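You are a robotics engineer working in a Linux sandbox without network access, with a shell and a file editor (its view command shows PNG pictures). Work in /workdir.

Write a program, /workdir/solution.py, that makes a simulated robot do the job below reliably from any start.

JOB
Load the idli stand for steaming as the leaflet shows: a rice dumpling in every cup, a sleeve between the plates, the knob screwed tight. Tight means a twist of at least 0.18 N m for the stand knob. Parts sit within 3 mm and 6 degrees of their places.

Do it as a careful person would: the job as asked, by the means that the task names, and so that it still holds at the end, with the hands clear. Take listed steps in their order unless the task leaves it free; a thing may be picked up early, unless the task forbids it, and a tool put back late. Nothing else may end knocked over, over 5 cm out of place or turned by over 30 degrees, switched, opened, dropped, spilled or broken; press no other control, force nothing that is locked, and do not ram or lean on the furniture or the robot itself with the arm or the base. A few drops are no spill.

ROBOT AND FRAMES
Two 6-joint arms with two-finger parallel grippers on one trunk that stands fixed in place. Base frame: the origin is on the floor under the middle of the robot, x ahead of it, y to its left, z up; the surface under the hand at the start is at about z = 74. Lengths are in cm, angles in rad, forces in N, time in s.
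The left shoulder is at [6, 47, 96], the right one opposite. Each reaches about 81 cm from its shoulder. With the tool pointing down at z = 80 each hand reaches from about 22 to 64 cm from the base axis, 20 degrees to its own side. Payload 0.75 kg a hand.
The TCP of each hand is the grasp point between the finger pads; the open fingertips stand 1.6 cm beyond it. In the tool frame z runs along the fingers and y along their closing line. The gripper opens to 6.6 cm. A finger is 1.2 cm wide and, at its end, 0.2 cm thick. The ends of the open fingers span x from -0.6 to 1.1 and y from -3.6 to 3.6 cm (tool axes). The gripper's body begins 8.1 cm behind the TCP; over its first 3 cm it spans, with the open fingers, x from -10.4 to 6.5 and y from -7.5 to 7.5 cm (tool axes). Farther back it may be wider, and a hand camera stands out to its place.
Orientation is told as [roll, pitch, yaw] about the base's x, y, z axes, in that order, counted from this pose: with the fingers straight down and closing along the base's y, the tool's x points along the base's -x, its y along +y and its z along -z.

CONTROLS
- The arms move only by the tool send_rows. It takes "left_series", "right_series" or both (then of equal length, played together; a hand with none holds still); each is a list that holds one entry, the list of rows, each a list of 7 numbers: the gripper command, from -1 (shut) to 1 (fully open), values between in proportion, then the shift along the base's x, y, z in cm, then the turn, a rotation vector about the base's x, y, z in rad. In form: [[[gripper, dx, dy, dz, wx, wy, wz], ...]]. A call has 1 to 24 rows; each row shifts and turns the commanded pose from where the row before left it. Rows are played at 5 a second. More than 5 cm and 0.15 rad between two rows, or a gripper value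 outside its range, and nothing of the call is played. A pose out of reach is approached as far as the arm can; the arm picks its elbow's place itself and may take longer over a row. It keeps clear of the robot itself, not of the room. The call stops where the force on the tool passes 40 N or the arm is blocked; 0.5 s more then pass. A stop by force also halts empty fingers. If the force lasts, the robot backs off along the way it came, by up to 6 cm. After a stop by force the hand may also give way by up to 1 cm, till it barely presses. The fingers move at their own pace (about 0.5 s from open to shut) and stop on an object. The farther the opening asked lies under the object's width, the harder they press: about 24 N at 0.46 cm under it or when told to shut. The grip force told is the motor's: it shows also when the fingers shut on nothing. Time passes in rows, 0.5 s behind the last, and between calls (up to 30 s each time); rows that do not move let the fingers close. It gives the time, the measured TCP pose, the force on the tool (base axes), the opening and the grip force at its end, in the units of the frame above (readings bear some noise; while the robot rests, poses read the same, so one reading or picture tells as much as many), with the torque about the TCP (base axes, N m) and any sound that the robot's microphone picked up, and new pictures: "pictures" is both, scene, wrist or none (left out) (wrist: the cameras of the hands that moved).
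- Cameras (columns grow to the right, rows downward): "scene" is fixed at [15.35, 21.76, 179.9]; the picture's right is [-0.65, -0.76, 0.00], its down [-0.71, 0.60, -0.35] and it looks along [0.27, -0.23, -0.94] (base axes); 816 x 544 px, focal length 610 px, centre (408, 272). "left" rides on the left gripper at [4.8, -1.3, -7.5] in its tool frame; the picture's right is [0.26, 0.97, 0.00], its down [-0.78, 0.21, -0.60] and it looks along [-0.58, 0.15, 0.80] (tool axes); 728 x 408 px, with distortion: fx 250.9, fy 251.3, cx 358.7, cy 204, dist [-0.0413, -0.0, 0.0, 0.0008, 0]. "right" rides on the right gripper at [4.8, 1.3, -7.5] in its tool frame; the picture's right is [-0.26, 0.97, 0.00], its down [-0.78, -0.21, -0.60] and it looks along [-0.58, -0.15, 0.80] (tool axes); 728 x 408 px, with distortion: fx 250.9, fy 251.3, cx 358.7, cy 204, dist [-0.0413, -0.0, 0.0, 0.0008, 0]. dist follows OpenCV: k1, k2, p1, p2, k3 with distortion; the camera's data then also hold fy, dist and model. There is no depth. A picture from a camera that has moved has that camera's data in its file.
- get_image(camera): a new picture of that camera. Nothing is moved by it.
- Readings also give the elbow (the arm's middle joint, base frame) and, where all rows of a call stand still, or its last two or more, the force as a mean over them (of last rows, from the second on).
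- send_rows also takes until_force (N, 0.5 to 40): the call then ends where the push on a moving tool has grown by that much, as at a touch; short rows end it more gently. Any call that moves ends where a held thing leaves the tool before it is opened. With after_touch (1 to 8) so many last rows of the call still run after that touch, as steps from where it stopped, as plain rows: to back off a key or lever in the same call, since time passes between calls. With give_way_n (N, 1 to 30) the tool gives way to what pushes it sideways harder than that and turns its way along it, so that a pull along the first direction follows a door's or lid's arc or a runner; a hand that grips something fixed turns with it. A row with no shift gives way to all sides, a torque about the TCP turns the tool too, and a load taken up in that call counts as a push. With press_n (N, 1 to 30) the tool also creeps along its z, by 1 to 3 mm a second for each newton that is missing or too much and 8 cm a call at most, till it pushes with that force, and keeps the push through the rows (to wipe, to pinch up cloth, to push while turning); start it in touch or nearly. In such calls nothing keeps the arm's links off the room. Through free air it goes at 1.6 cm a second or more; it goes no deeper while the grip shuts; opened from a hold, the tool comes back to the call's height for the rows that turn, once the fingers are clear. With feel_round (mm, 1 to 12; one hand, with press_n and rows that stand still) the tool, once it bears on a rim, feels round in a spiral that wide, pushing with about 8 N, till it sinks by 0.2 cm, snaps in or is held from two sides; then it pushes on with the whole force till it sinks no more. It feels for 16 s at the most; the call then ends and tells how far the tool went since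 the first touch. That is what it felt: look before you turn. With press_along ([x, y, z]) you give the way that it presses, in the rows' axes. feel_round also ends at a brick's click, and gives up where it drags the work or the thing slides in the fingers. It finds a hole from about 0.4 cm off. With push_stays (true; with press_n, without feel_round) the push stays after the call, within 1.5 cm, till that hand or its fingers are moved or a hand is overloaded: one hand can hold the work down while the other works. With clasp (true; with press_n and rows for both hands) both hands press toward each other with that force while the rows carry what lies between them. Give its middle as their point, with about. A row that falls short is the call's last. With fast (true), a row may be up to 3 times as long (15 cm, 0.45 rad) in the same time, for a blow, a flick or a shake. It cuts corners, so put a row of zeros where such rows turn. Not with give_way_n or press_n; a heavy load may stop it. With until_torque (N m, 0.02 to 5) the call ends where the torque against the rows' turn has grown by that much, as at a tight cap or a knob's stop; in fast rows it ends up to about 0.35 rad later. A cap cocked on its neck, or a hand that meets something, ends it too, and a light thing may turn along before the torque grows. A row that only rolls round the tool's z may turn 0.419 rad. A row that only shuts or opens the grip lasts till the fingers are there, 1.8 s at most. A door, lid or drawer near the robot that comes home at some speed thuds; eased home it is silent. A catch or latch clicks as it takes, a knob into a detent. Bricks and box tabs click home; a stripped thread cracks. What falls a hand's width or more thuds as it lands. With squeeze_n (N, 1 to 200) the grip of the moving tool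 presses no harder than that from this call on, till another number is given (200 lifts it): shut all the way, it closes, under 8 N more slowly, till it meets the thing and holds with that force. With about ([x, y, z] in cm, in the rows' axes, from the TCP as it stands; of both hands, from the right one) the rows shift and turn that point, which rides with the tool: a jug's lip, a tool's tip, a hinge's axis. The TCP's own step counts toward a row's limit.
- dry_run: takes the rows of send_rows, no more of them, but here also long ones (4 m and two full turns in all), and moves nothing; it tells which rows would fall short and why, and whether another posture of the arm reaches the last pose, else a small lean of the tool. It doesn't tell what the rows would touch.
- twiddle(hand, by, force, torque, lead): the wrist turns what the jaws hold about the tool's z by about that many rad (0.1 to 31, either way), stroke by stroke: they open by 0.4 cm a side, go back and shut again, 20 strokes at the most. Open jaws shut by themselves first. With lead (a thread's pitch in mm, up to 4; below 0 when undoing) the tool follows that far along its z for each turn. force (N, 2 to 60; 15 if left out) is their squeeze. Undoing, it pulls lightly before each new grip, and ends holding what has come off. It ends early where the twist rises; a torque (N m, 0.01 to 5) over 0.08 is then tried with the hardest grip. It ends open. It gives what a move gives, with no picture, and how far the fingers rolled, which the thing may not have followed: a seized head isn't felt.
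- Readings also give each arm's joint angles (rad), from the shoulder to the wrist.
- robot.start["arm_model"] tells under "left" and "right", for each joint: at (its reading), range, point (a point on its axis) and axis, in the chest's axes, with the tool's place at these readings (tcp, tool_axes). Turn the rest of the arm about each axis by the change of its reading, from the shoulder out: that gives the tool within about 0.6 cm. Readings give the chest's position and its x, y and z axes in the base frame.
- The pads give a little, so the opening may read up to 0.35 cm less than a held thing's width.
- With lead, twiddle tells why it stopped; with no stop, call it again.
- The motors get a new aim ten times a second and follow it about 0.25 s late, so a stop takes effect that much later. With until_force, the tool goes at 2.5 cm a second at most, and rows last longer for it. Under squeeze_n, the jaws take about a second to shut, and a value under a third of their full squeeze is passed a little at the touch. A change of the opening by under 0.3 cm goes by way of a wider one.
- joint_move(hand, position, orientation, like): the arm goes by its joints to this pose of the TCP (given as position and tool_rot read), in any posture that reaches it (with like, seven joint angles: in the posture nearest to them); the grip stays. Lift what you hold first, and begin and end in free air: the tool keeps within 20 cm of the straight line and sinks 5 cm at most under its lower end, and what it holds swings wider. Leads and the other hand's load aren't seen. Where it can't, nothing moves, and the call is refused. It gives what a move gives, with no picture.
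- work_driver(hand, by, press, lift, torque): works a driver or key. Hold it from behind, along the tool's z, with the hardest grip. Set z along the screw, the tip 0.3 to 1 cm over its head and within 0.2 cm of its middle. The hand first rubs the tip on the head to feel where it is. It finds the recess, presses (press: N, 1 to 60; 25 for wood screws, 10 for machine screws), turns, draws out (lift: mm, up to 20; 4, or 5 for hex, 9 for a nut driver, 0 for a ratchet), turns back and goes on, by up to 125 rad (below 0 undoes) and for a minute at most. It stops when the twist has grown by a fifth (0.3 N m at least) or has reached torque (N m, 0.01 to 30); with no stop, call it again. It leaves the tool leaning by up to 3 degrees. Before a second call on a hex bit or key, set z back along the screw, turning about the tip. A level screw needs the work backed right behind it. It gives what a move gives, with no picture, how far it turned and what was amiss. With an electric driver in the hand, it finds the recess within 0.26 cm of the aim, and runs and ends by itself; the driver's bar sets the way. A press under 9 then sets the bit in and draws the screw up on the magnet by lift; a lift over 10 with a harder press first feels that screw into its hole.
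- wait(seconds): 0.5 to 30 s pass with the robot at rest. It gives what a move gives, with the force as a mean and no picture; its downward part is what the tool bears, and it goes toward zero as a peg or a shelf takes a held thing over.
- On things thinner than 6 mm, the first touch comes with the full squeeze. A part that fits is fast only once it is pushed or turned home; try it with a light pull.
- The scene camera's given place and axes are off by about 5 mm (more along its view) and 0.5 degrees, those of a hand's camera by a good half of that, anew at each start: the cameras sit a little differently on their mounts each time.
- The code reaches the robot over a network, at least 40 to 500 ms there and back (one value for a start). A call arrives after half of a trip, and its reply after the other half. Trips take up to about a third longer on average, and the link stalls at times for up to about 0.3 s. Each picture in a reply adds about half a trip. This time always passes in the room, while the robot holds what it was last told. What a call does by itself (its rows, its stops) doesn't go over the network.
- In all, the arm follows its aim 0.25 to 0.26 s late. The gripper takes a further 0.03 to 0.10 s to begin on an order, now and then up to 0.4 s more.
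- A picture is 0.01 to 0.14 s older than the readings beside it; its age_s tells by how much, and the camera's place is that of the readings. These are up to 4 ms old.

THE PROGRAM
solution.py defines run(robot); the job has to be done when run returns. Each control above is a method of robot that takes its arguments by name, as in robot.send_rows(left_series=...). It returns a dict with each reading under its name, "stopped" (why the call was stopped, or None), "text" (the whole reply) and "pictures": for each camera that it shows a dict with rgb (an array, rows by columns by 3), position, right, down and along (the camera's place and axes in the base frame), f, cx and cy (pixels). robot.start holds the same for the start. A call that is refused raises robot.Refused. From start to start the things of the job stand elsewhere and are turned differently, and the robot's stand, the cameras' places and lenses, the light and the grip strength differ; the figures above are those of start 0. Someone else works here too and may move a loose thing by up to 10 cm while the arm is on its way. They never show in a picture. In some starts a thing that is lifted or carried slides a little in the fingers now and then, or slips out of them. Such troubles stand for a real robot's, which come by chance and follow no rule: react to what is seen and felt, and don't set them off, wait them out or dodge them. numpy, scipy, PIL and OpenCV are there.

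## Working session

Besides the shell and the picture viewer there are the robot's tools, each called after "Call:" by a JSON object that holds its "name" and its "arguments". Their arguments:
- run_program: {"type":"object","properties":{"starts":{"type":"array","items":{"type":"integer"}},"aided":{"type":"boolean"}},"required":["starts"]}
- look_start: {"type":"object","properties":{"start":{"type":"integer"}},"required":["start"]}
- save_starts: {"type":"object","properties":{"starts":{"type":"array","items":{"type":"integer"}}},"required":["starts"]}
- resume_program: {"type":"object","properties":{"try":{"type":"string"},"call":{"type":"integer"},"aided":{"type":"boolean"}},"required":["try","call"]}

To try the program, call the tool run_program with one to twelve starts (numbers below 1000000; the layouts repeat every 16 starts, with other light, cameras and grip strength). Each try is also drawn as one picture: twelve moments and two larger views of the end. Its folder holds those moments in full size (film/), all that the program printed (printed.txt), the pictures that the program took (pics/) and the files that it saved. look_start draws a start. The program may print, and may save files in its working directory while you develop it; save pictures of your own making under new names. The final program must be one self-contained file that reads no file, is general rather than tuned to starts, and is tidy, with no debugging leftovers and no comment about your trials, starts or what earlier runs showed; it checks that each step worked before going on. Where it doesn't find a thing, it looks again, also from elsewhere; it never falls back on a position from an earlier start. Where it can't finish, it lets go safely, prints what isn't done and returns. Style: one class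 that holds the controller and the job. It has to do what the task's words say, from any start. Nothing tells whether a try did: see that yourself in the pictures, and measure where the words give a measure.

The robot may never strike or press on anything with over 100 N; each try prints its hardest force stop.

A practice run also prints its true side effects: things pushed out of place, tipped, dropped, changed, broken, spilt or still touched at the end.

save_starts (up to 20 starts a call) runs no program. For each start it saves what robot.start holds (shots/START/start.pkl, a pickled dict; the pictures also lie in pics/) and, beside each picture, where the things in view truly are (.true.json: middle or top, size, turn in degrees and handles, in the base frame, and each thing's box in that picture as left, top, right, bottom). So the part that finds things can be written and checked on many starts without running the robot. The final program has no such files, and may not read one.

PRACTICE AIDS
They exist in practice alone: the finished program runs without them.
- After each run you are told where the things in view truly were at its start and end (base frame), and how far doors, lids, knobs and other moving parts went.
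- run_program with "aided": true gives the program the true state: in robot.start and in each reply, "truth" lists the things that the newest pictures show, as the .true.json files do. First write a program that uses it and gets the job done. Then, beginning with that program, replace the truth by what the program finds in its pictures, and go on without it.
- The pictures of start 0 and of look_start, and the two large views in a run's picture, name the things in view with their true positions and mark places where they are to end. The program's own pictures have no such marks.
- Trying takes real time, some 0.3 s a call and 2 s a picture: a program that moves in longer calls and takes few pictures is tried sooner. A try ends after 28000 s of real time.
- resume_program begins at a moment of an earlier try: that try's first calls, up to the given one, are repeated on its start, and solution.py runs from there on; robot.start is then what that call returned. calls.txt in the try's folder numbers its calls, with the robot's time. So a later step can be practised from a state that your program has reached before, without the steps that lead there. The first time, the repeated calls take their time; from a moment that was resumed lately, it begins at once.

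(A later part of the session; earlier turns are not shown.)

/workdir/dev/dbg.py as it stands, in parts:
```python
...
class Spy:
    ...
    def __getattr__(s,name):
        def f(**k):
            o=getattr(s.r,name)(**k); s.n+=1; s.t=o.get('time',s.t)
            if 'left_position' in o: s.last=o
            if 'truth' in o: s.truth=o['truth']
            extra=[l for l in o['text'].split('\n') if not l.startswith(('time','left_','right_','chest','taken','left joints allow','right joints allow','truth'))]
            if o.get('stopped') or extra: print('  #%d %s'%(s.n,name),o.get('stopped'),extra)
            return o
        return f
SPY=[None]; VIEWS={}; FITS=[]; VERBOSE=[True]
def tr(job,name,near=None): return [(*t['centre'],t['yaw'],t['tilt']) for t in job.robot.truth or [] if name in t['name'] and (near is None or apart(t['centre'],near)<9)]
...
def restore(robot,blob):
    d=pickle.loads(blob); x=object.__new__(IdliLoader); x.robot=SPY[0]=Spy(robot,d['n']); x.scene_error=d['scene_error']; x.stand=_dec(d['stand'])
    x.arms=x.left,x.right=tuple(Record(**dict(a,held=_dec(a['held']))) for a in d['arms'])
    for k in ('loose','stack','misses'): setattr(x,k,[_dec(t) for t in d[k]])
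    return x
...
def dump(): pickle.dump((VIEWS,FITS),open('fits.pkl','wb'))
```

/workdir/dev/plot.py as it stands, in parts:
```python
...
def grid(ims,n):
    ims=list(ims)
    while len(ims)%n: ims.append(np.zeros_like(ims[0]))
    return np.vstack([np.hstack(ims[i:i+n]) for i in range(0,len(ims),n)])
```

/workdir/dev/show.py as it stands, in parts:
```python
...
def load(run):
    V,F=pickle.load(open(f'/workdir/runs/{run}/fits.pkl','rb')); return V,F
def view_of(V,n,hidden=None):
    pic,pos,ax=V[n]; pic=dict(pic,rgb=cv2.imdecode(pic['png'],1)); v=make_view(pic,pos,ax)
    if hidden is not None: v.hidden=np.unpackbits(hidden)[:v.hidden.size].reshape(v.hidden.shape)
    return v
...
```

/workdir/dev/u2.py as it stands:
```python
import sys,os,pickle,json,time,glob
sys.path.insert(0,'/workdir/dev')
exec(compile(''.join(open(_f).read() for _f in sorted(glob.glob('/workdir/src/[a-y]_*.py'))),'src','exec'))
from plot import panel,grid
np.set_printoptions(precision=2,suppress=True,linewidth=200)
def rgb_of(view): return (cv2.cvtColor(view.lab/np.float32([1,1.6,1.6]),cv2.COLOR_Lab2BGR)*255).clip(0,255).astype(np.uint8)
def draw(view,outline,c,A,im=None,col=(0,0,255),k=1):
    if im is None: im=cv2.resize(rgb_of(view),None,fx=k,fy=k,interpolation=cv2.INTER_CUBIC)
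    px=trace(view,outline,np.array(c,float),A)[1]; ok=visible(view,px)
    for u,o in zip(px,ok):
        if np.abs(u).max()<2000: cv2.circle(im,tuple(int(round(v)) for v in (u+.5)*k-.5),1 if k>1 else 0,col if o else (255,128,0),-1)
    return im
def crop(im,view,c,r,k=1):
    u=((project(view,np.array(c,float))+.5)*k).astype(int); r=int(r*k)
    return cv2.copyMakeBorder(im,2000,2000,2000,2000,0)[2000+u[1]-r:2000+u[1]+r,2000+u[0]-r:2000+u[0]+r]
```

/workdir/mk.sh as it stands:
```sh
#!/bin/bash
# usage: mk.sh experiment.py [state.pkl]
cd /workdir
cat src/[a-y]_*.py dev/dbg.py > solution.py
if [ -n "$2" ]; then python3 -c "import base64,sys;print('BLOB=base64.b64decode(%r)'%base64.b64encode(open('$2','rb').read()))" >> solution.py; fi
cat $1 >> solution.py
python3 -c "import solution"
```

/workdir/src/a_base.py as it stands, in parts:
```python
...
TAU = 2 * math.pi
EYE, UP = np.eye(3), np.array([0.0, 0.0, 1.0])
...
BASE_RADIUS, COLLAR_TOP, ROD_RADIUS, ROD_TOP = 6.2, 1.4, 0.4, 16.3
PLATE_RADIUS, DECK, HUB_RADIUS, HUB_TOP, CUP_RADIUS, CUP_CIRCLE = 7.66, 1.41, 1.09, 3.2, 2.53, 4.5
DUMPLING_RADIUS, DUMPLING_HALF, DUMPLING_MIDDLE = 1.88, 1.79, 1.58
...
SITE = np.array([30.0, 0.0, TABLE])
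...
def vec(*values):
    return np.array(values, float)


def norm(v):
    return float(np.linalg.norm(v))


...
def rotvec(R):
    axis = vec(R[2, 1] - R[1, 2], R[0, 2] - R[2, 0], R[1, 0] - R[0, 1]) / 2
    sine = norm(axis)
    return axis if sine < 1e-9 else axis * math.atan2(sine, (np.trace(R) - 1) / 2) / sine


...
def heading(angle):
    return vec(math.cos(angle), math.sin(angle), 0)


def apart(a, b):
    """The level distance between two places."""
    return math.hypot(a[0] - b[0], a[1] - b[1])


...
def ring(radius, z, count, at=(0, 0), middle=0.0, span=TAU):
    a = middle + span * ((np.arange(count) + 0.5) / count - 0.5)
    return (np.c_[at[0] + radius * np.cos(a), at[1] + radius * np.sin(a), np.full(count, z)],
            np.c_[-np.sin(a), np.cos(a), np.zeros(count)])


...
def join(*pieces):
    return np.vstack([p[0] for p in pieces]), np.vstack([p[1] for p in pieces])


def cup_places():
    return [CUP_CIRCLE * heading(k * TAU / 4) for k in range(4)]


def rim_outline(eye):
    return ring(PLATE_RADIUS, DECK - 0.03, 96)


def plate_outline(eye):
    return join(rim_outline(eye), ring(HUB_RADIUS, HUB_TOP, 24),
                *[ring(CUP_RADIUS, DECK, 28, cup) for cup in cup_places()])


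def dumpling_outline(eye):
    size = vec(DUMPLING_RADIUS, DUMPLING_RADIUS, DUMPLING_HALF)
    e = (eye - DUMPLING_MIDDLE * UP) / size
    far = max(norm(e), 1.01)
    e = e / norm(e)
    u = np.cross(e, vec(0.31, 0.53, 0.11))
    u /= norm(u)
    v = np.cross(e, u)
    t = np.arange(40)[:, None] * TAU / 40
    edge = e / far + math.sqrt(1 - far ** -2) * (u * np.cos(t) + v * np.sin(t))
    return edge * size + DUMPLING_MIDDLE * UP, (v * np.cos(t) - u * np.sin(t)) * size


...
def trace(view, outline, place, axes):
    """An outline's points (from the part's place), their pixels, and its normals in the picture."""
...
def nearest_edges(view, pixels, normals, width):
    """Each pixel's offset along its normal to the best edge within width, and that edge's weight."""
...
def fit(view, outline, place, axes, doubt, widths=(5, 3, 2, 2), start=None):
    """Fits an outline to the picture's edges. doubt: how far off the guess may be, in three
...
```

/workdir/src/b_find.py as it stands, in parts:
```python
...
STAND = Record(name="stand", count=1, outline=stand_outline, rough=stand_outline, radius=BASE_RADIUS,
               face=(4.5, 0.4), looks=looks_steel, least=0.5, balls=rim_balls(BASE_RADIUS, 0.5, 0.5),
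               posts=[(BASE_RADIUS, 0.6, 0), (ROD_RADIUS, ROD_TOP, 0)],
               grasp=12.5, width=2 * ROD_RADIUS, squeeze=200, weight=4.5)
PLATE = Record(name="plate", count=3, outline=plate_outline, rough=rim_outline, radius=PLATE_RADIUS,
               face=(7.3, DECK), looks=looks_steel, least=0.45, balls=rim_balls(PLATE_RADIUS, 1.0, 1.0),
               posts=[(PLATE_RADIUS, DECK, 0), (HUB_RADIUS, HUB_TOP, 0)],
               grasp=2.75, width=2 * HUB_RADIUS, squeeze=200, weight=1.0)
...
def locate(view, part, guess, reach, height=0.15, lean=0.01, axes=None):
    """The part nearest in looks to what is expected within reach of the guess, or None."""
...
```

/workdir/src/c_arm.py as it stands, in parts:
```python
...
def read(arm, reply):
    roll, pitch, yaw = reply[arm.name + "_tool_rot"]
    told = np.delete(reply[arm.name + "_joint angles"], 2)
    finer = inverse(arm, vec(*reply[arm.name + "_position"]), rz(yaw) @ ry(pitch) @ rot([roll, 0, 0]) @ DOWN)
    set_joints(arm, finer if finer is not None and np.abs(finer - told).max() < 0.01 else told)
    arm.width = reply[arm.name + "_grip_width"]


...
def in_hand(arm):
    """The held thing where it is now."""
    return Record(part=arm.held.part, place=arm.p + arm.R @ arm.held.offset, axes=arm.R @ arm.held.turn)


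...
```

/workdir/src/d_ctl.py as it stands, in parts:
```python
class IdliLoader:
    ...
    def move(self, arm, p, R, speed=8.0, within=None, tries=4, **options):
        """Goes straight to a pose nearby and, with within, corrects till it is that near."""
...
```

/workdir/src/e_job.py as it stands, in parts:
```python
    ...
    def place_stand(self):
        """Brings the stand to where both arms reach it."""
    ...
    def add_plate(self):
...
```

View /workdir/dev/a.png

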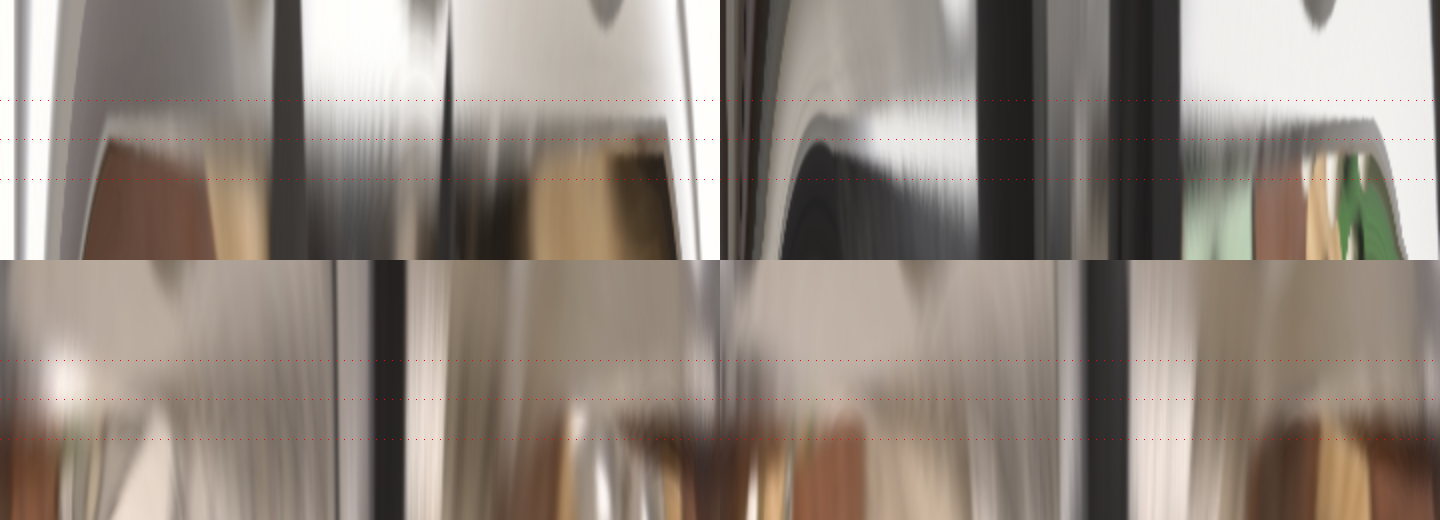

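View /workdir/runs/007_start4/film.png

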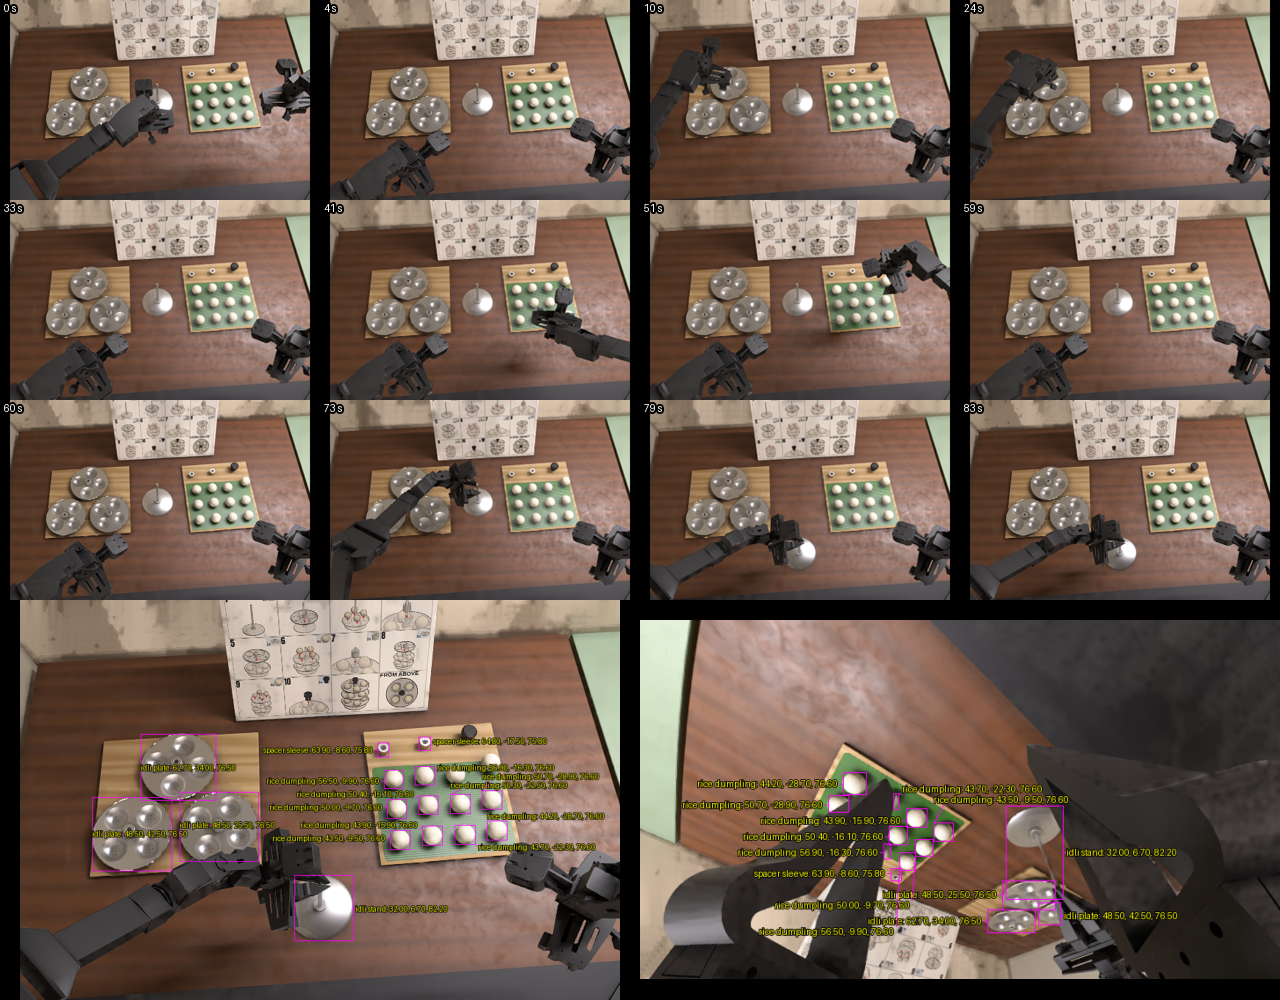

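```bash
cd /workdir && for s in 4 6 9; do sed -n 5,9p runs/006_start$s/printed.txt | cut -c1-170; tail -9 runs/006_start$s/printed.txt | cut -c1-170; echo; done; ls runs/007_start4 runs/007_start4/film
```

```text
0.73 [([53.2, 6.3, 82.2], -89.0, 0)]
0 True 0.5 [-0.28  0.14  0.15] [ -3.62 -53.87  -1.94  17.67   5.02  -7.79] [2.5, -1.2, -8.0] [([52.8, 6.7, 82.3], -89.0, 0)]
1 True 1.0 [-0.29  0.22  0.21] [ -1.65 -43.86   2.76  23.07  -2.75  -9.35] [0.1, -0.4, -6.1] [([52.7, 6.8, 82.4], -89.0, 1)]
2 True 1.5 [-0.35  0.39  0.01] [  0.15 -32.88  -5.55  11.76   3.24   0.77] [3.0, -1.8, -4.1] [([52.7, 6.9, 82.2], -89.0, 0)]
3 True 2.0 [-0.36  0.35  0.13] [  0.67 -23.46   0.41  11.96  -2.44   3.65] [0.3, -1.2, -6.0] [([52.7, 6.8, 82.3], -89.0, 0)]
[-0.67  0.58 -4.39] [  4.19  29.4   14.14 -10.16   8.56   5.84] [  0.   -60.49 -36.47   8.22  -2.44   0.  ] [([52.4, 7.1, 82.2], -89.0, 0)]
[-0.68  0.85 -2.64] [  3.7  -16.41  -9.01  -5.56  -1.59  12.77] [  0.   -45.41 -31.08   7.     4.78   0.  ] [([30.0, 7.1, 83.9], -105.0, 2)]
[-0.2  -0.06 -0.16] [  1.47 -16.52  -1.87  11.7   -9.15  -3.61] [  0.   -46.4  -33.04   7.57   4.19   0.  ] [([30.6, 6.1, 86.4], -105.0, 4)]
[-0.22  0.12 -0.3 ] [ 0.67 -5.55 -8.5   3.65 -1.85 -0.72] [  0.   -51.47 -34.81   7.81   2.01   0.  ] [([29.6, -0.1, 86.3], -109.0, 4)]
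[ 0.08  0.03 -0.05] [ 2.23 -6.91 -5.43 10.84 -2.62 -0.92] [  0.   -51.7  -35.04   7.84   1.82   0.  ] [([29.9, -0.3, 86.5], -110.0, 4)]
[30.17  0.05 86.83] [([30.0, -0.2, 83.5], -109.0, 4)]
[29.84  0.17 86.59] [([29.7, -0.1, 83.2], -110.0, 4)]
[29.76  0.19 86.59] [([29.7, -0.5, 82.2], -110.0, 0)]
[-0.13  0.03 -0.24] [([29.7, -0.5, 82.2], -110.0, 0)]

0.75 [([52.4, 11.4, 82.2], -85.0, 0)]
0 True 0.5 [-0.53  0.22  0.51] [  1.32 -45.86 -10.01  -1.13  -8.56  14.59] [-0.8, 0.2, -7.6] [([51.9, 11.6, 82.9], -85.0, 1)]
1 True 1.0 [-0.39  0.24  0.6 ] [  1.05 -36.58  -4.83   5.16  -4.28   8.59] [0.5, 0.1, -5.2] [([52.1, 11.6, 83.0], -85.0, 1)]
2 True 1.5 [-0.34  0.2   0.68] [ -0.09 -26.84  -2.24   3.01  -0.34  -0.6 ] [0.1, -0.5, -6.1] [([52.1, 11.5, 83.0], -85.0, 1)]
3 True 2.0 [-0.38  0.18  0.7 ] [ -0.45 -17.64  -0.28   2.07  -1.34   5.15] [-0.1, -0.1, -6.5] [([52.1, 11.5, 83.1], -85.0, 0)]
[-0.82  0.45 -3.88] [ 0.4  26.15 12.72  0.68  2.58 12.62] [  0.   -56.55 -34.68   7.55  -1.3    0.  ] [([51.7, 11.7, 82.2], -85.0, 0)]
[-0.38  0.6  -1.71] [  0.07  -9.17   0.83  21.    -0.01 -18.61] [  0.   -41.52 -29.96   6.76   4.94   0.  ] [([30.5, 11.5, 84.3], -101.0, 2)]
[-0.14  0.08 -0.35] [ -0.27 -12.09  -2.32  13.67  -1.43  -6.85] [  0.   -42.05 -31.09   7.13   5.14   0.  ] [([30.8, 10.8, 85.7], -102.0, 4)]
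[-0.4   0.28 -1.33] [ -0.73 -11.59  -4.78  14.61  -0.66 -10.07] [  0.   -51.04 -33.69   7.52   1.44   0.  ] [([29.5, 0.1, 84.7], -109.0, 3)]
[-0.03  0.   -0.44] [ -0.93 -18.69  -3.83   9.8    0.74  -9.09] [  0.   -51.49 -34.44   7.56   1.15   0.  ] [([29.9, -0.3, 85.6], -109.0, 4)]
[30.05 -0.03 87.18] [([30.0, -0.3, 83.4], -109.0, 4)]
[29.89  0.22 86.31] [([29.8, 0.0, 82.5], -109.0, 3)]
[29.84  0.24 86.24] [([29.8, -0.2, 82.2], -110.0, 0)]
[-0.11 -0.07  0.26] [([29.8, -0.2, 82.2], -110.0, 0)]

0.71 [([53.2, 7.1, 82.2], -76.0, 0)]
0 True 0.5 [-0.24  0.03  0.16] [ -3.04 -57.41   2.18   7.99   1.88   4.25] [0.5, -1.3, -7.3] [([52.9, 7.3, 82.3], -77.0, 1)]
1 True 1.0 [-0.3   0.17  0.12] [ -2.67 -46.26   3.98  23.85  -1.59 -13.1 ] [2.0, -2.5, -6.3] [([52.9, 7.4, 82.2], -77.0, 1)]
2 True 1.5 [-0.33  0.26  0.11] [  0.18 -35.57   0.88   9.56  -2.46   8.68] [4.2, -3.1, -4.9] [([52.8, 7.5, 82.2], -78.0, 0)]
3 True 2.0 [-0.22  0.28  0.17] [ -0.23 -26.8    7.82  20.34  -1.1  -10.04] [-0.7, 0.3, -5.7] [([52.9, 7.6, 82.2], -78.0, 1)]
[-0.67  0.42 -4.22] [ -1.87  31.21  18.92   3.73  -2.77 -12.52] [  0.   -60.21 -36.03   8.3   -2.54   0.  ] [([52.3, 8.1, 82.2], -79.0, 0)]
[-0.4   0.87 -2.51] [ -1.98 -11.03  -6.06  12.99   3.38 -12.64] [  0.   -45.06 -30.79   7.04   4.52   0.  ] [([30.3, 8.2, 84.0], -97.0, 1)]
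[-0.14  0.08 -0.3 ] [ -2.55 -11.44  -5.54  18.45  -0.01 -12.58] [  0.   -45.8  -32.43   7.65   4.35   0.  ] [([30.6, 7.3, 86.2], -97.0, 4)]
[-0.21  0.22 -0.69] [ -0.87  -7.27 -10.75   7.5    1.17  -1.71] [  0.   -51.35 -34.14   7.98   2.06   0.  ] [([29.5, 0.5, 85.8], -102.0, 4)]
[-0.06  0.11 -0.49] [ -0.97 -14.26 -10.52  15.7    1.24 -11.9 ] [  0.   -51.54 -34.38   7.94   1.72   0.  ] [([29.7, 0.3, 86.0], -102.0, 4)]
[30.05 -0.08 87.1 ] [([29.8, 0.1, 83.7], -102.0, 5)]
[29.93  0.14 85.95] [([29.7, 0.4, 82.5], -102.0, 4)]
[29.92  0.14 85.95] [([29.8, 0.1, 82.2], -102.0, 0)]
[ 0.15 -0.25 -0.09] [([29.8, 0.1, 82.2], -102.0, 0)]

runs/007_start4:
calls.txt
film
film.png
fits.pkl
pics
printed.txt
solution.py
state_26.pkl

runs/007_start4/film:
00_0s.png
01_4s.png
02_10s.png
03_24s.png
04_33s.png
05_41s.png
06_51s.png
07_59s.png
08_60s.png
09_73s.png
10_79s.png
11_83s.png
```

```bash
cd /workdir && python3 - <<'E'
s=open('dev/dbg.py').read()
s=s.replace("            return o\n","""            if TRACE[0] and name!='get_image':
                a,w=TRACE[0]; print('      #%d t=%.1f'%(s.n,s.t),o[a+'_position'],'w',o[a+'_grip_width'],o[a+'_finger_force'],'F',o[a+'_ft_force'],[(*t['centre'],t['yaw'],t['tilt']) for t in s.truth or [] if any(x in t['name'] for x in w) and apart(t['centre'],o[a+'_position'])<7])
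            return o
""",1).replace("SPY=[None];","TRACE=[None]; SPY=[None];")
open('dev/dbg.py','w').write(s)
E
cat > dev/e7.py <<'E'
def run(robot):
    x=restore(robot,BLOB); L,R=x.arms; TRACE[0]=('left',['stand']); VERBOSE[0]=False
    try:
        x.place_stand()
    except Exception as e: print(e)
    dump()
E
./mk.sh dev/e7.py runs/007_start4/state_26.pkl
```

```text
(no output)
```

Call:
{"name": "resume_program", "arguments": {"try": "007_start4", "call": 26, "aided": true}}

```text
start 4: the program ran to its end; ended at 85 s after 14 calls; force stops 0; side effects: is stand is still touched; picture: runs/008_start4/film.png
truly, at the start (base frame, cm): idli stand middle [53.1, 6.3, 82.2], turned -90.0 degrees; idli plate middle [48.5, 42.5, 76.5], turned 90.0 degrees; rice dumpling middle [43.5, -9.5, 76.6], turned 91.0 degrees; rice dumpling middle [43.9, -15.9, 76.6], turned 141.0 degrees; rice dumpling middle [43.7, -22.3, 76.6], turned -169.0 degrees; rice dumpling middle [44.2, -28.7, 76.6], turned -119.0 degrees; spacer sleeve middle [63.9, -8.6, 75.8], turned 133.0 degrees; idli plate middle [48.5, 25.5, 76.5], turned 107.0 degrees; rice dumpling middle [50.0, -9.7, 76.6], turned 111.0 degrees; rice dumpling middle [50.4, -16.1, 76.6], turned 161.0 degrees; rice dumpling middle [50.3, -22.5, 76.6], turned -149.0 degrees; rice dumpling middle [50.7, -28.9, 76.6], turned -99.0 degrees; spacer sleeve middle [64.8, -17.5, 75.8], turned 91.0 degrees; idli plate middle [62.7, 34.0, 76.5], turned 124.0 degrees; rice dumpling middle [56.5, -9.9, 76.6], turned 131.0 degrees; rice dumpling middle [56.9, -16.3, 76.6], turned -179.0 degrees
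truly, at the end (base frame, cm): idli stand middle [30.0, 0.2, 82.2], turned -102.0 degrees; idli plate middle [48.5, 42.5, 76.5], turned 90.0 degrees; rice dumpling middle [43.5, -9.5, 76.6], turned 91.0 degrees; rice dumpling middle [43.9, -15.9, 76.6], turned 141.0 degrees; rice dumpling middle [43.7, -22.3, 76.6], turned -169.0 degrees; rice dumpling middle [44.2, -28.7, 76.6], turned -119.0 degrees; spacer sleeve middle [63.9, -8.6, 75.8], turned 133.0 degrees; idli plate middle [48.5, 25.5, 76.5], turned 107.0 degrees; rice dumpling middle [50.0, -9.7, 76.6], turned 111.0 degrees; rice dumpling middle [50.4, -16.1, 76.6], turned 161.0 degrees; rice dumpling middle [50.3, -22.5, 76.6], turned -149.0 degrees; rice dumpling middle [50.7, -28.9, 76.6], turned -99.0 degrees; spacer sleeve middle [64.8, -17.5, 75.8], turned 91.0 degrees; idli plate middle [62.7, 34.0, 76.5], turned 124.0 degrees; rice dumpling middle [56.5, -9.9, 76.6], turned 131.0 degrees; rice dumpling middle [56.9, -16.3, 76.6], turned -179.0 degrees
      #27 t=61.0 [20.71, 25.16, 101.17] w 2.99 0.1 F [0.8, 0.4, -0.7] []
      #28 t=65.1 [52.9, 10.44, 90.17] w 2.99 0.0 F [0.4, -0.6, 1.1] [(53.1, 6.3, 82.2, -90.0, 0)]
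      #30 t=67.2 [53.15, 8.62, 89.04] w 2.99 0.1 F [-3.9, 2.4, 0.0] [(53.1, 6.3, 82.2, -90.0, 0)]
      #31 t=69.4 [53.62, 6.83, 87.38] w 2.99 0.1 F [1.3, -0.8, -0.8] [(53.1, 6.3, 82.2, -90.0, 0)]
      #32 t=71.1 [53.47, 6.85, 87.1] w 2.99 0.0 F [0.6, -0.4, 0.4] [(53.1, 6.3, 82.2, -90.0, 0)]
      #33 t=72.8 [53.4, 6.79, 87.34] w 2.99 0.0 F [2.1, -1.0, -0.4] [(53.1, 6.3, 82.2, -90.0, 0)]
      #34 t=74.0 [53.43, 6.8, 87.32] w 0.73 32.7 F [-0.9, 0.5, -0.4] [(53.1, 6.3, 82.2, -90.0, 0)]
      #35 t=75.6 [53.5, 6.68, 90.83] w 0.5 32.6 F [0.8, -0.8, -4.0] [(53.0, 6.8, 82.3, -89.0, 1)]
      #36 t=78.7 [32.43, 6.69, 90.62] w 0.5 33.4 F [4.0, -2.8, -1.6] [(32.0, 6.9, 82.2, -96.0, 0)]
      #37 t=79.8 [32.29, 6.7, 90.65] w 0.48 33.4 F [3.9, -1.7, 4.4] [(31.9, 6.9, 82.2, -96.0, 0)]
      #38 t=81.4 [30.41, 0.37, 90.6] w 0.48 33.5 F [-0.7, 5.9, 3.5] [(30.0, 0.5, 82.2, -101.0, 0)]
      #39 t=82.5 [30.4, 0.23, 90.61] w 0.48 33.0 F [-0.7, 5.3, 5.2] [(30.0, 0.4, 82.2, -102.0, 0)]
      #40 t=84.6 [30.45, -0.16, 90.29] w 0.41 34.0 F [-0.1, 4.2, 20.3] [(30.0, 0.2, 82.2, -102.0, 0)]
the stand slipped out of the fingers
```

```bash
cd /workdir && cat > dev/t8.py <<'E'
import sys; sys.path.insert(0,'/workdir/dev')
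from show import *
ims=[]
for s in (1,9):
    rec,views=pickle.load(open(f'runs/006_start{s}/rec.pkl','rb'))
    c={1:vec(54.35,16.2,73.8),9:vec(53.4,7,73.8)}[s]
    for n,v in views:
        if n=='stand':
            f=locate(v,STAND,c,1.5,.3)
            if len(ims)<4:
                ims.append(cv2.resize(crop(draw(v,stand_outline,f.place,f.axes,k=4),v,f.place+UP,62,4),(400,400)))
            print(s,f.place,v.position)
V,F=load('007_start1')
im2=[]
for n in (29,43):
    v=view_of(V,n); f=[f for f in F if f[0]==n][-1][3][0]; im=cv2.resize(rgb_of(v),None,fx=5,fy=5,interpolation=cv2.INTER_CUBIC)
    im2+= [crop(im,v,f+15.3*UP,40,5),crop(im,v,f+.8*UP,40,5)]
cv2.imwrite('dev/a.png',(255*(grid(ims+im2,4)/255.)**.8).astype(np.uint8))
E
python3 dev/t8.py
```

```text
1 [54.33 16.11 73.72] [46.72 36.03 96.78]
1 [54.35 16.13 73.76] [33.67 12.09 96.57]
1 [54.37 16.13 73.72] [44.27 32.51 90.06]
9 [53.72  6.95 73.85] [48.3  28.14 96.53]
9 [53.59  6.98 73.91] [32.11  5.59 96.71]
9 [53.6   7.02 73.91] [45.43 24.72 89.69]
```

View /workdir/dev/a.png

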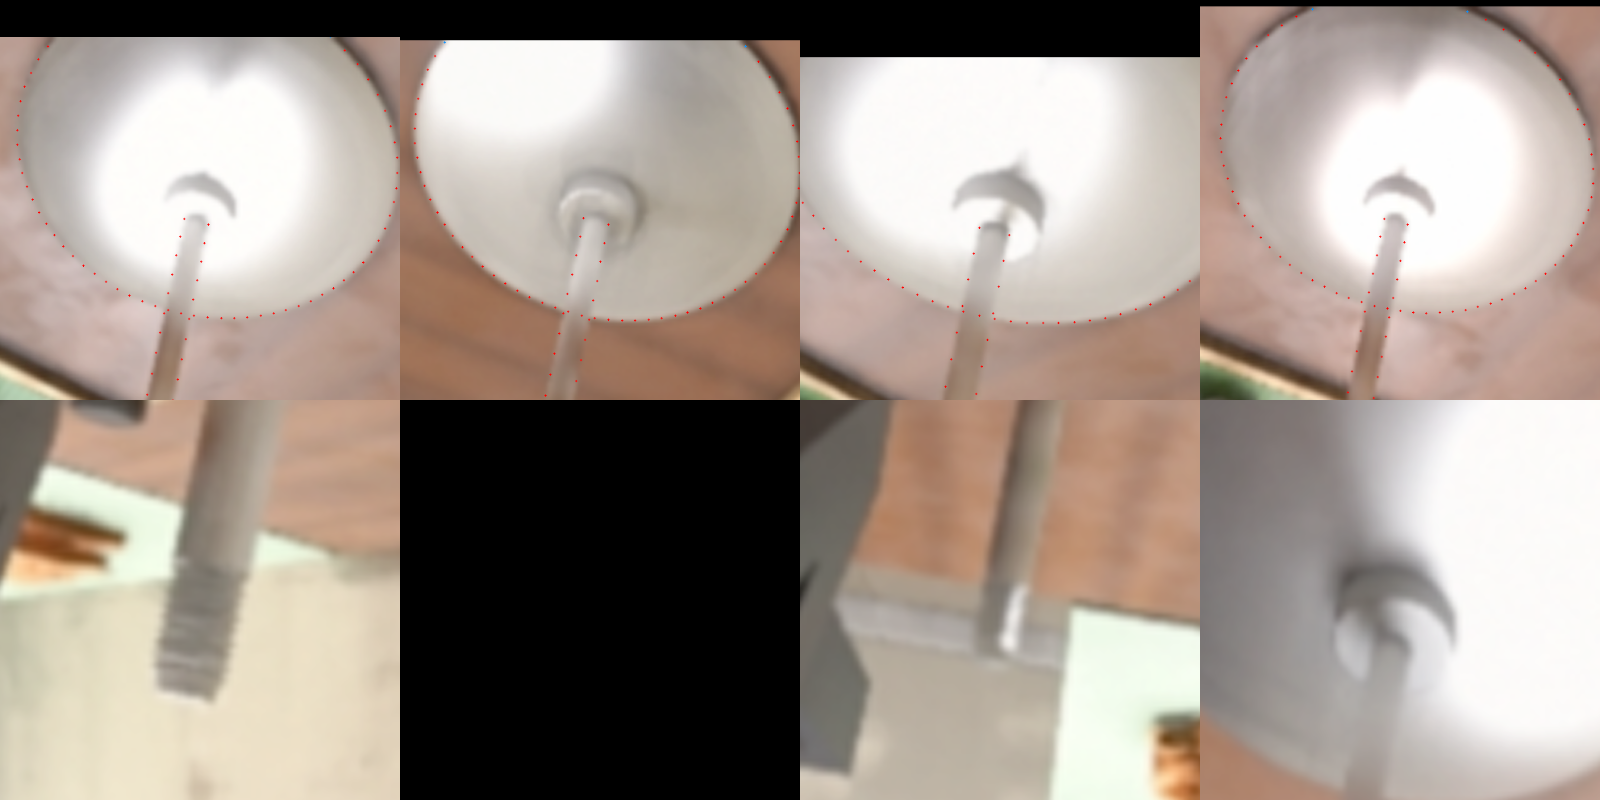

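```bash
cd /workdir && cat > dev/t8.py <<'E'
import sys; sys.path.insert(0,'/workdir/dev')
from show import *
V,F=load('007_start1')
def cups(eye): return join(*[ring(CUP_RADIUS,DECK,40,c) for c in cup_places()])
def bead(eye,m):
    P,T=ring(m[0],m[1],120); n=np.cross(T,P-eye); n/=np.linalg.norm(n,axis=1,keepdims=True); n*=np.sign((n*(P-[0,0,m[1]])).sum(1,keepdims=True))
    return P+m[2]*n,T
D=[]
for n in (46,53,56,59,62):
    f=[f for f in F if f[0]==n and f[1]=='plate'][-1]; v=view_of(V,n,f[4]); g=f[3][0] if n!=53 else f[2]+[0,.3,.1]
    r=fit(v,cups,g,f[3][1],[.5,.5,.5,.03,.03,.1],(7,5,3,2,2)); D.append((v,r))
for name,ol,m in (('bead',bead,vec(7.58,1.4,.09)),('inner',lambda e,m:ring(m[0],m[1],120),vec(7.49,1.41)),('hub',lambda e,m:ring(m[0],m[1],60),vec(1.09,3.2))):
  for DD in (D[:2],D):
    for it in range(4):
        tg=[]
        for v,r in DD:
            _,px,nn=trace(v,lambda e:ol(e,m),r.place,r.axes); o,w=nearest_edges(v,px,nn,2); tg.append((px+o[:,None]*nn,nn,np.sqrt(w)))
        res=lambda m:np.concatenate([w*((trace(v,lambda e:ol(e,m),r.place,r.axes)[1]-t)*nn).sum(1) for (v,r),(t,nn,w) in zip(DD,tg)])
        q=least_squares(res,m,loss='cauchy',f_scale=.4); m=q.x
    print(name,m.round(3),np.median(np.abs(q.fun[q.fun!=0])))
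E
python3 dev/t8.py
```

```text
bead [7.46 1.37 0.2 ] 0.2864577007128072
bead [7.45 1.37 0.21] 0.21534977930936386
inner [7.48 1.43] 0.2539653734466252
inner [7.48 1.42] 0.4663265039223139
hub [1.05 3.19] 0.31756881340244436
hub [1.04 3.18] 0.35174615761835054
```

```bash
cd /workdir && python3 - <<'E'
s=open('src/a_base.py').read()
a=s.index('def rim_outline'); b=s.index('def dumpling_outline')
s=s[:a]+'''def rim_outline(eye):
    """The outer edge of a plate's rolled rim."""
    points, tangents = ring(PLATE_RADIUS - BEAD, DECK - 0.04, 96)
    out = np.cross(tangents, points - eye)
    out *= np.sign((out * points)[:, :2].sum(1, keepdims=True)) / np.linalg.norm(out, axis=1, keepdims=True)
    return points + BEAD * out, tangents


def plate_outline(eye):
    inner_rim = [ring(PLATE_RADIUS - BEAD + 0.02, DECK, 64)] if norm(eye) < 16 else []
    return join(rim_outline(eye), *inner_rim, ring(HUB_RADIUS - 0.04, HUB_TOP, 24),
                *[ring(CUP_RADIUS, DECK, 28, cup) for cup in cup_places()])


'''+s[b:]
s=s.replace("PLATE_RADIUS, DECK, HUB_RADIUS, HUB_TOP, CUP_RADIUS, CUP_CIRCLE = 7.66, 1.41, 1.09, 3.2, 2.53, 4.5","PLATE_RADIUS, BEAD, DECK, HUB_RADIUS, HUB_TOP, CUP_RADIUS, CUP_CIRCLE = 7.66, 0.2, 1.41, 1.09, 3.2, 2.53, 4.5")
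open('src/a_base.py','w').write(s)
E
cat > dev/t8.py <<'E'
import sys; sys.path.insert(0,'/workdir/dev')
from show import *
V,F=load('007_start1')
for f in F:
    if f[1]=='plate':
        r=locate(view_of(V,f[0],f[4]),PLATE,f[2],*f[5][0],**f[5][1]); print(f[0],r.place-f[2],np.degrees(rotvec(r.axes)),r.quality)
E
python3 dev/t8.py
cat > dev/e7.py <<'E'
def run(robot):
    x=restore(robot,BLOB); L,R=x.arms; VERBOSE[0]=False
    def slide(arm,A):
        top=x.stand.place+ROD_TOP*UP
        x.move(arm,top+.8*UP-A@arm.held.offset,A,within=.1,relax=True)
        view=next(x.views(R,top,56,14,[0])); h=in_hand(arm); f=locate(view,PLATE,h.place,.8,.5,.01,h.axes)
        d=vec(*tr(x,'plate',SITE)[0][:3])-1.6*UP-h.place; print('truth-model',d,'obs-model',f.place-h.place)
        rng=np.random.default_rng(0)
        for off in (0,.1,.1,.15,.15,.2,.2,.25,.25,.3,.3,.4):
            s=vec(*tr(x,'stand')[0][:2],90.3); p=s-d+off*heading(rng.uniform(0,TAU))-A@arm.held.offset; n=x.robot.n
            x.move(arm,p+.4*UP,A,speed=2,within=.05,tries=6); e0=arm.p-p; n=x.robot.n-n; t0=tr(x,'plate',SITE)[0]
            x.move(arm,p-1.3*UP,A,speed=1.5,learn=False); e1=arm.p-p
            print('off',off,'n',n,'e0',e0,'e1',e1,'rel',(vec(*t0[:2])-s[:2]),'F',x.robot.last['left_ft_force'],tr(x,'plate',SITE),tr(x,'stand'))
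            x.move(arm,p+1*UP,A,speed=3,learn=False)
            print('      ',tr(x,'plate',SITE),tr(x,'stand'))
        raise RuntimeError('done')
    x.slide_on=slide
    try: x.add_plate()
    except Exception as e: print(e)
    dump()
E
./mk.sh dev/e7.py runs/007_start1/state_43.pkl
```

```text
46 [-0.06 -0.02  0.29] [ 0.1   0.04 44.74] 0.7773708996472058
46 [0.   0.05 0.04] [ 0.12  0.05 44.74] 0.777438464465442
53 [ 0.04 -0.08 -0.02] [ 0.12 -0.28 20.03] 0.8286659580886744
56 [-0.07  0.66  0.35] [-0.3  -0.24 19.37] 0.7788902840963224
59 [-0.07  0.56  0.38] [-0.12 -0.43 19.6 ] 0.7408791042509533
62 [-0.1   0.63  0.29] [-0.55 -0.07 19.32] 0.8710221655574846
```

Call:
{"name": "resume_program", "arguments": {"try": "007_start1", "call": 43, "aided": true}}

```text
start 1: the program ran to its end; ended at 109 s after 13 calls; force stops 0; side effects: is plate0 is still touched; picture: runs/009_start1/film.png
truly, at the start (base frame, cm): idli stand middle [54.2, 16.6, 82.2], turned -86.0 degrees; idli plate middle [48.5, 52.5, 76.5], turned 90.0 degrees; rice dumpling middle [44.0, -0.4, 76.6], turned 88.0 degrees; rice dumpling middle [44.0, -6.8, 76.6], turned 138.0 degrees; rice dumpling middle [43.4, -13.2, 76.6], turned -172.0 degrees; rice dumpling middle [43.5, -19.6, 76.6], turned -122.0 degrees; spacer sleeve middle [63.1, -3.8, 75.8], turned -91.0 degrees; idli plate middle [48.5, 35.5, 76.5], turned 107.0 degrees; rice dumpling middle [50.4, -1.0, 76.6], turned 108.0 degrees; rice dumpling middle [50.5, -7.4, 76.6], turned 158.0 degrees; rice dumpling middle [49.9, -13.8, 76.6], turned -152.0 degrees; rice dumpling middle [51.3, -21.8, 76.6], turned 31.0 degrees; spacer sleeve middle [64.7, -9.7, 75.8], turned 88.0 degrees; idli plate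 middle [62.7, 44.0, 76.5], turned 124.0 degrees; rice dumpling middle [56.9, -1.6, 76.6], turned 128.0 degrees; rice dumpling middle [57.0, -8.0, 76.6], turned 178.0 degrees
truly, at the end (base frame, cm): idli stand middle [29.7, 0.1, 82.2], turned -107.0 degrees; idli plate middle [29.6, 0.6, 93.0], turned 65.0 degrees; rice dumpling middle [44.0, -0.4, 76.6], turned 88.0 degrees; rice dumpling middle [44.0, -6.8, 76.6], turned 138.0 degrees; rice dumpling middle [43.4, -13.2, 76.6], turned -172.0 degrees; rice dumpling middle [43.5, -19.6, 76.6], turned -122.0 degrees; spacer sleeve middle [63.1, -3.8, 75.8], turned -91.0 degrees; idli plate middle [48.5, 35.5, 76.5], turned 107.0 degrees; rice dumpling middle [50.4, -1.0, 76.6], turned 108.0 degrees; rice dumpling middle [50.5, -7.4, 76.6], turned 158.0 degrees; rice dumpling middle [49.9, -13.8, 76.6], turned -152.0 degrees; rice dumpling middle [51.3, -21.8, 76.6], turned 31.0 degrees; spacer sleeve middle [64.7, -9.7, 75.8], turned 88.0 degrees; idli plate middle [62.7, 44.0, 76.5], turned 124.0 degrees; rice dumpling middle [56.9, -1.6, 76.6], turned 128.0 degrees; rice dumpling middle [57.0, -8.0, 76.6], turned 178.0 degrees
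```

```bash
cd /workdir && ls runs && cat runs/009_start1/printed.txt | head -40; tail -5 runs/009_start1/calls.txt
```

```text
002_start0
003_start0
003_start17
004_start0
005_start1
005_start9
006_start1
006_start4
006_start6
006_start9
007_start1
007_start4
008_start4
009_start1

52 104.1 s send_rows
53 104.3 s get_image
54 106.2 s send_rows
55 107.7 s send_rows
56 109.2 s send_rows
```

```bash
cd /workdir && sed -i 's/56,14,\[0\])/56,14,[-35,35])/; s/except Exception as e: print(e)/except Exception as e: print(repr(e))/' dev/e7.py && ./mk.sh dev/e7.py runs/007_start1/state_43.pkl
```

```text
(no output)
```

Call:
{"name": "resume_program", "arguments": {"try": "007_start1", "call": 43, "aided": true}}

```text
start 1: the program ran to its end; ended at 219 s after 97 calls; force stops 0; side effects: is plate0 is still touched; picture: runs/010_start1/film.png
truly, at the start (base frame, cm): idli stand middle [54.2, 16.6, 82.2], turned -86.0 degrees; idli plate middle [48.5, 52.5, 76.5], turned 90.0 degrees; rice dumpling middle [44.0, -0.4, 76.6], turned 88.0 degrees; rice dumpling middle [44.0, -6.8, 76.6], turned 138.0 degrees; rice dumpling middle [43.4, -13.2, 76.6], turned -172.0 degrees; rice dumpling middle [43.5, -19.6, 76.6], turned -122.0 degrees; spacer sleeve middle [63.1, -3.8, 75.8], turned -91.0 degrees; idli plate middle [48.5, 35.5, 76.5], turned 107.0 degrees; rice dumpling middle [50.4, -1.0, 76.6], turned 108.0 degrees; rice dumpling middle [50.5, -7.4, 76.6], turned 158.0 degrees; rice dumpling middle [49.9, -13.8, 76.6], turned -152.0 degrees; rice dumpling middle [51.3, -21.8, 76.6], turned 31.0 degrees; spacer sleeve middle [64.7, -9.7, 75.8], turned 88.0 degrees; idli plate middle [62.7, 44.0, 76.5], turned 124.0 degrees; rice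 dumpling middle [56.9, -1.6, 76.6], turned 128.0 degrees; rice dumpling middle [57.0, -8.0, 76.6], turned 178.0 degrees
truly, at the end (base frame, cm): idli stand middle [29.7, 0.2, 82.2], turned -107.0 degrees; idli plate middle [30.3, 0.3, 92.8], turned 49.0 degrees; rice dumpling middle [44.0, -0.4, 76.6], turned 88.0 degrees; rice dumpling middle [44.0, -6.8, 76.6], turned 138.0 degrees; rice dumpling middle [43.4, -13.2, 76.6], turned -172.0 degrees; rice dumpling middle [43.5, -19.6, 76.6], turned -122.0 degrees; spacer sleeve middle [63.1, -3.8, 75.8], turned -91.0 degrees; idli plate middle [48.5, 35.5, 76.5], turned 107.0 degrees; rice dumpling middle [50.4, -1.0, 76.6], turned 108.0 degrees; rice dumpling middle [50.5, -7.4, 76.6], turned 158.0 degrees; rice dumpling middle [49.9, -13.8, 76.6], turned -152.0 degrees; rice dumpling middle [51.3, -21.8, 76.6], turned 31.0 degrees; spacer sleeve middle [64.7, -9.7, 75.8], turned 88.0 degrees; idli plate middle [62.7, 44.0, 76.5], turned 124.0 degrees; rice dumpling middle [56.9, -1.6, 76.6], turned 128.0 degrees; rice dumpling middle [57.0, -8.0, 76.6], turned 178.0 degrees
0)]
       [(29.8, 0.0, 92.8, 66.0, 1)] [(29.7, 0.1, 82.2, -107.0, 0)]
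off 0.1 n 6 e0 [0.05 0.02 0.47] e1 [ 0.15  0.06 -1.32] rel [0.1 0. ] F [0.0, 0.4, -0.8] [(29.8, 0.2, 90.5, 66.0, 0)] [(29.7, 0.1, 82.2, -107.0, 0)]
       [(29.7, 0.1, 92.7, 66.0, 1)] [(29.7, 0.1, 82.2, -107.0, 0)]
off 0.1 n 1 e0 [ 0.   -0.01  0.39] e1 [-0.07 -0.02 -1.32] rel [0.1 0. ] F [0.7, -0.2, 1.0] [(29.7, 0.0, 90.6, 65.0, 1)] [(29.7, 0.1, 82.2, -107.0, 0)]
       [(29.8, 0.0, 92.7, 65.0, 0)] [(29.7, 0.1, 82.2, -107.0, 0)]
off 0.15 n 6 e0 [ 0.04 -0.09  0.49] e1 [-0.06  0.   -1.18] rel [ 0.2 -0.1] F [0.6, -0.6, 0.2] [(29.8, 0.1, 90.7, 64.0, 3)] [(29.7, 0.1, 82.2, -107.0, 0)]
       [(29.9, 0.1, 92.8, 64.0, 3)] [(29.7, 0.1, 82.2, -107.0, 0)]
off 0.15 n 6 e0 [0.01 0.11 0.28] e1 [-0.02  0.04 -1.04] rel [0.1 0. ] F [1.1, 0.7, 2.0] [(29.7, 0.0, 90.8, 64.0, 3)] [(29.7, 0.1, 82.2, -107.0, 0)]
       [(29.6, -0.1, 92.9, 64.0, 3)] [(29.7, 0.1, 82.2, -107.0, 0)]
off 0.2 n 6 e0 [ 0.03 -0.12  0.53] e1 [-0.2   0.05 -1.22] rel [ 0.2 -0.3] F [-0.7, -0.3, -0.6] [(29.7, 0.0, 90.7, 63.0, 4)] [(29.7, 0.1, 82.2, -107.0, 0)]
       [(29.9, 0.0, 92.7, 63.0, 4)] [(29.7, 0.1, 82.2, -107.0, 0)]
off 0.2 n 1 e0 [-0.03  0.03  0.41] e1 [ 0.09 -0.01 -1.17] rel [-0.2 -0.1] F [0.8, 0.5, 0.8] [(29.7, 0.0, 90.7, 62.0, 5)] [(29.7, 0.1, 82.2, -107.0, 0)]
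       [(29.6, 0.0, 92.9, 62.0, 6)] [(29.7, 0.1, 82.2, -107.0, 0)]
off 0.25 n 6 e0 [0.1  0.02 0.41] e1 [-0.01  0.01 -1.15] rel [ 0.1 -0.2] F [-0.2, 1.0, 0.3] [(29.7, -0.1, 90.7, 60.0, 8)] [(29.7, 0.1, 82.2, -107.0, 0)]
       [(29.6, -0.1, 92.8, 48.0, 8)] [(29.7, 0.1, 82.2, -107.0, 0)]
off 0.25 n 6 e0 [0.04 0.01 0.37] e1 [ 0.14 -0.05 -0.99] rel [-0.2  0.1] F [2.2, -1.6, 0.7] [(29.7, 0.1, 90.9, 49.0, 8)] [(29.7, 0.1, 82.2, -107.0, 0)]
       [(29.6, 0.0, 92.9, 49.0, 8)] [(29.7, 0.2, 82.2, -107.0, 0)]
off 0.3 n 6 e0 [-0.08 -0.07  0.5 ] e1 [-0.28 -0.14 -1.07] rel [ 0.3 -0.1] F [-0.7, -2.2, 1.3] [(29.7, 0.1, 90.8, 48.0, 8)] [(29.7, 0.2, 82.2, -107.0, 0)]
       [(30.0, 0.3, 92.7, 49.0, 8)] [(29.7, 0.2, 82.2, -107.0, 0)]
off 0.3 n 6 e0 [-0.1   0.03  0.33] e1 [-0.11 -0.02 -1.13] rel [ 0.1 -0.1] F [-1.2, 1.0, 0.8] [(29.8, 0.0, 90.8, 48.0, 8)] [(29.7, 0.2, 82.2, -107.0, 0)]
       [(30.0, 0.0, 92.8, 48.0, 8)] [(29.7, 0.2, 82.2, -107.0, 0)]
off 0.4 n 1 e0 [-0.02  0.01  0.42] e1 [ 0.16 -0.26  0.12] rel [0.4 0.1] F [-1.0, 1.7, 9.6] [(30.3, 0.0, 92.0, 49.0, 7)] [(29.7, 0.2, 82.2, -107.0, 0)]
       [(30.3, 0.3, 92.8, 49.0, 8)] [(29.7, 0.2, 82.2, -107.0, 0)]
RuntimeError('done')
```

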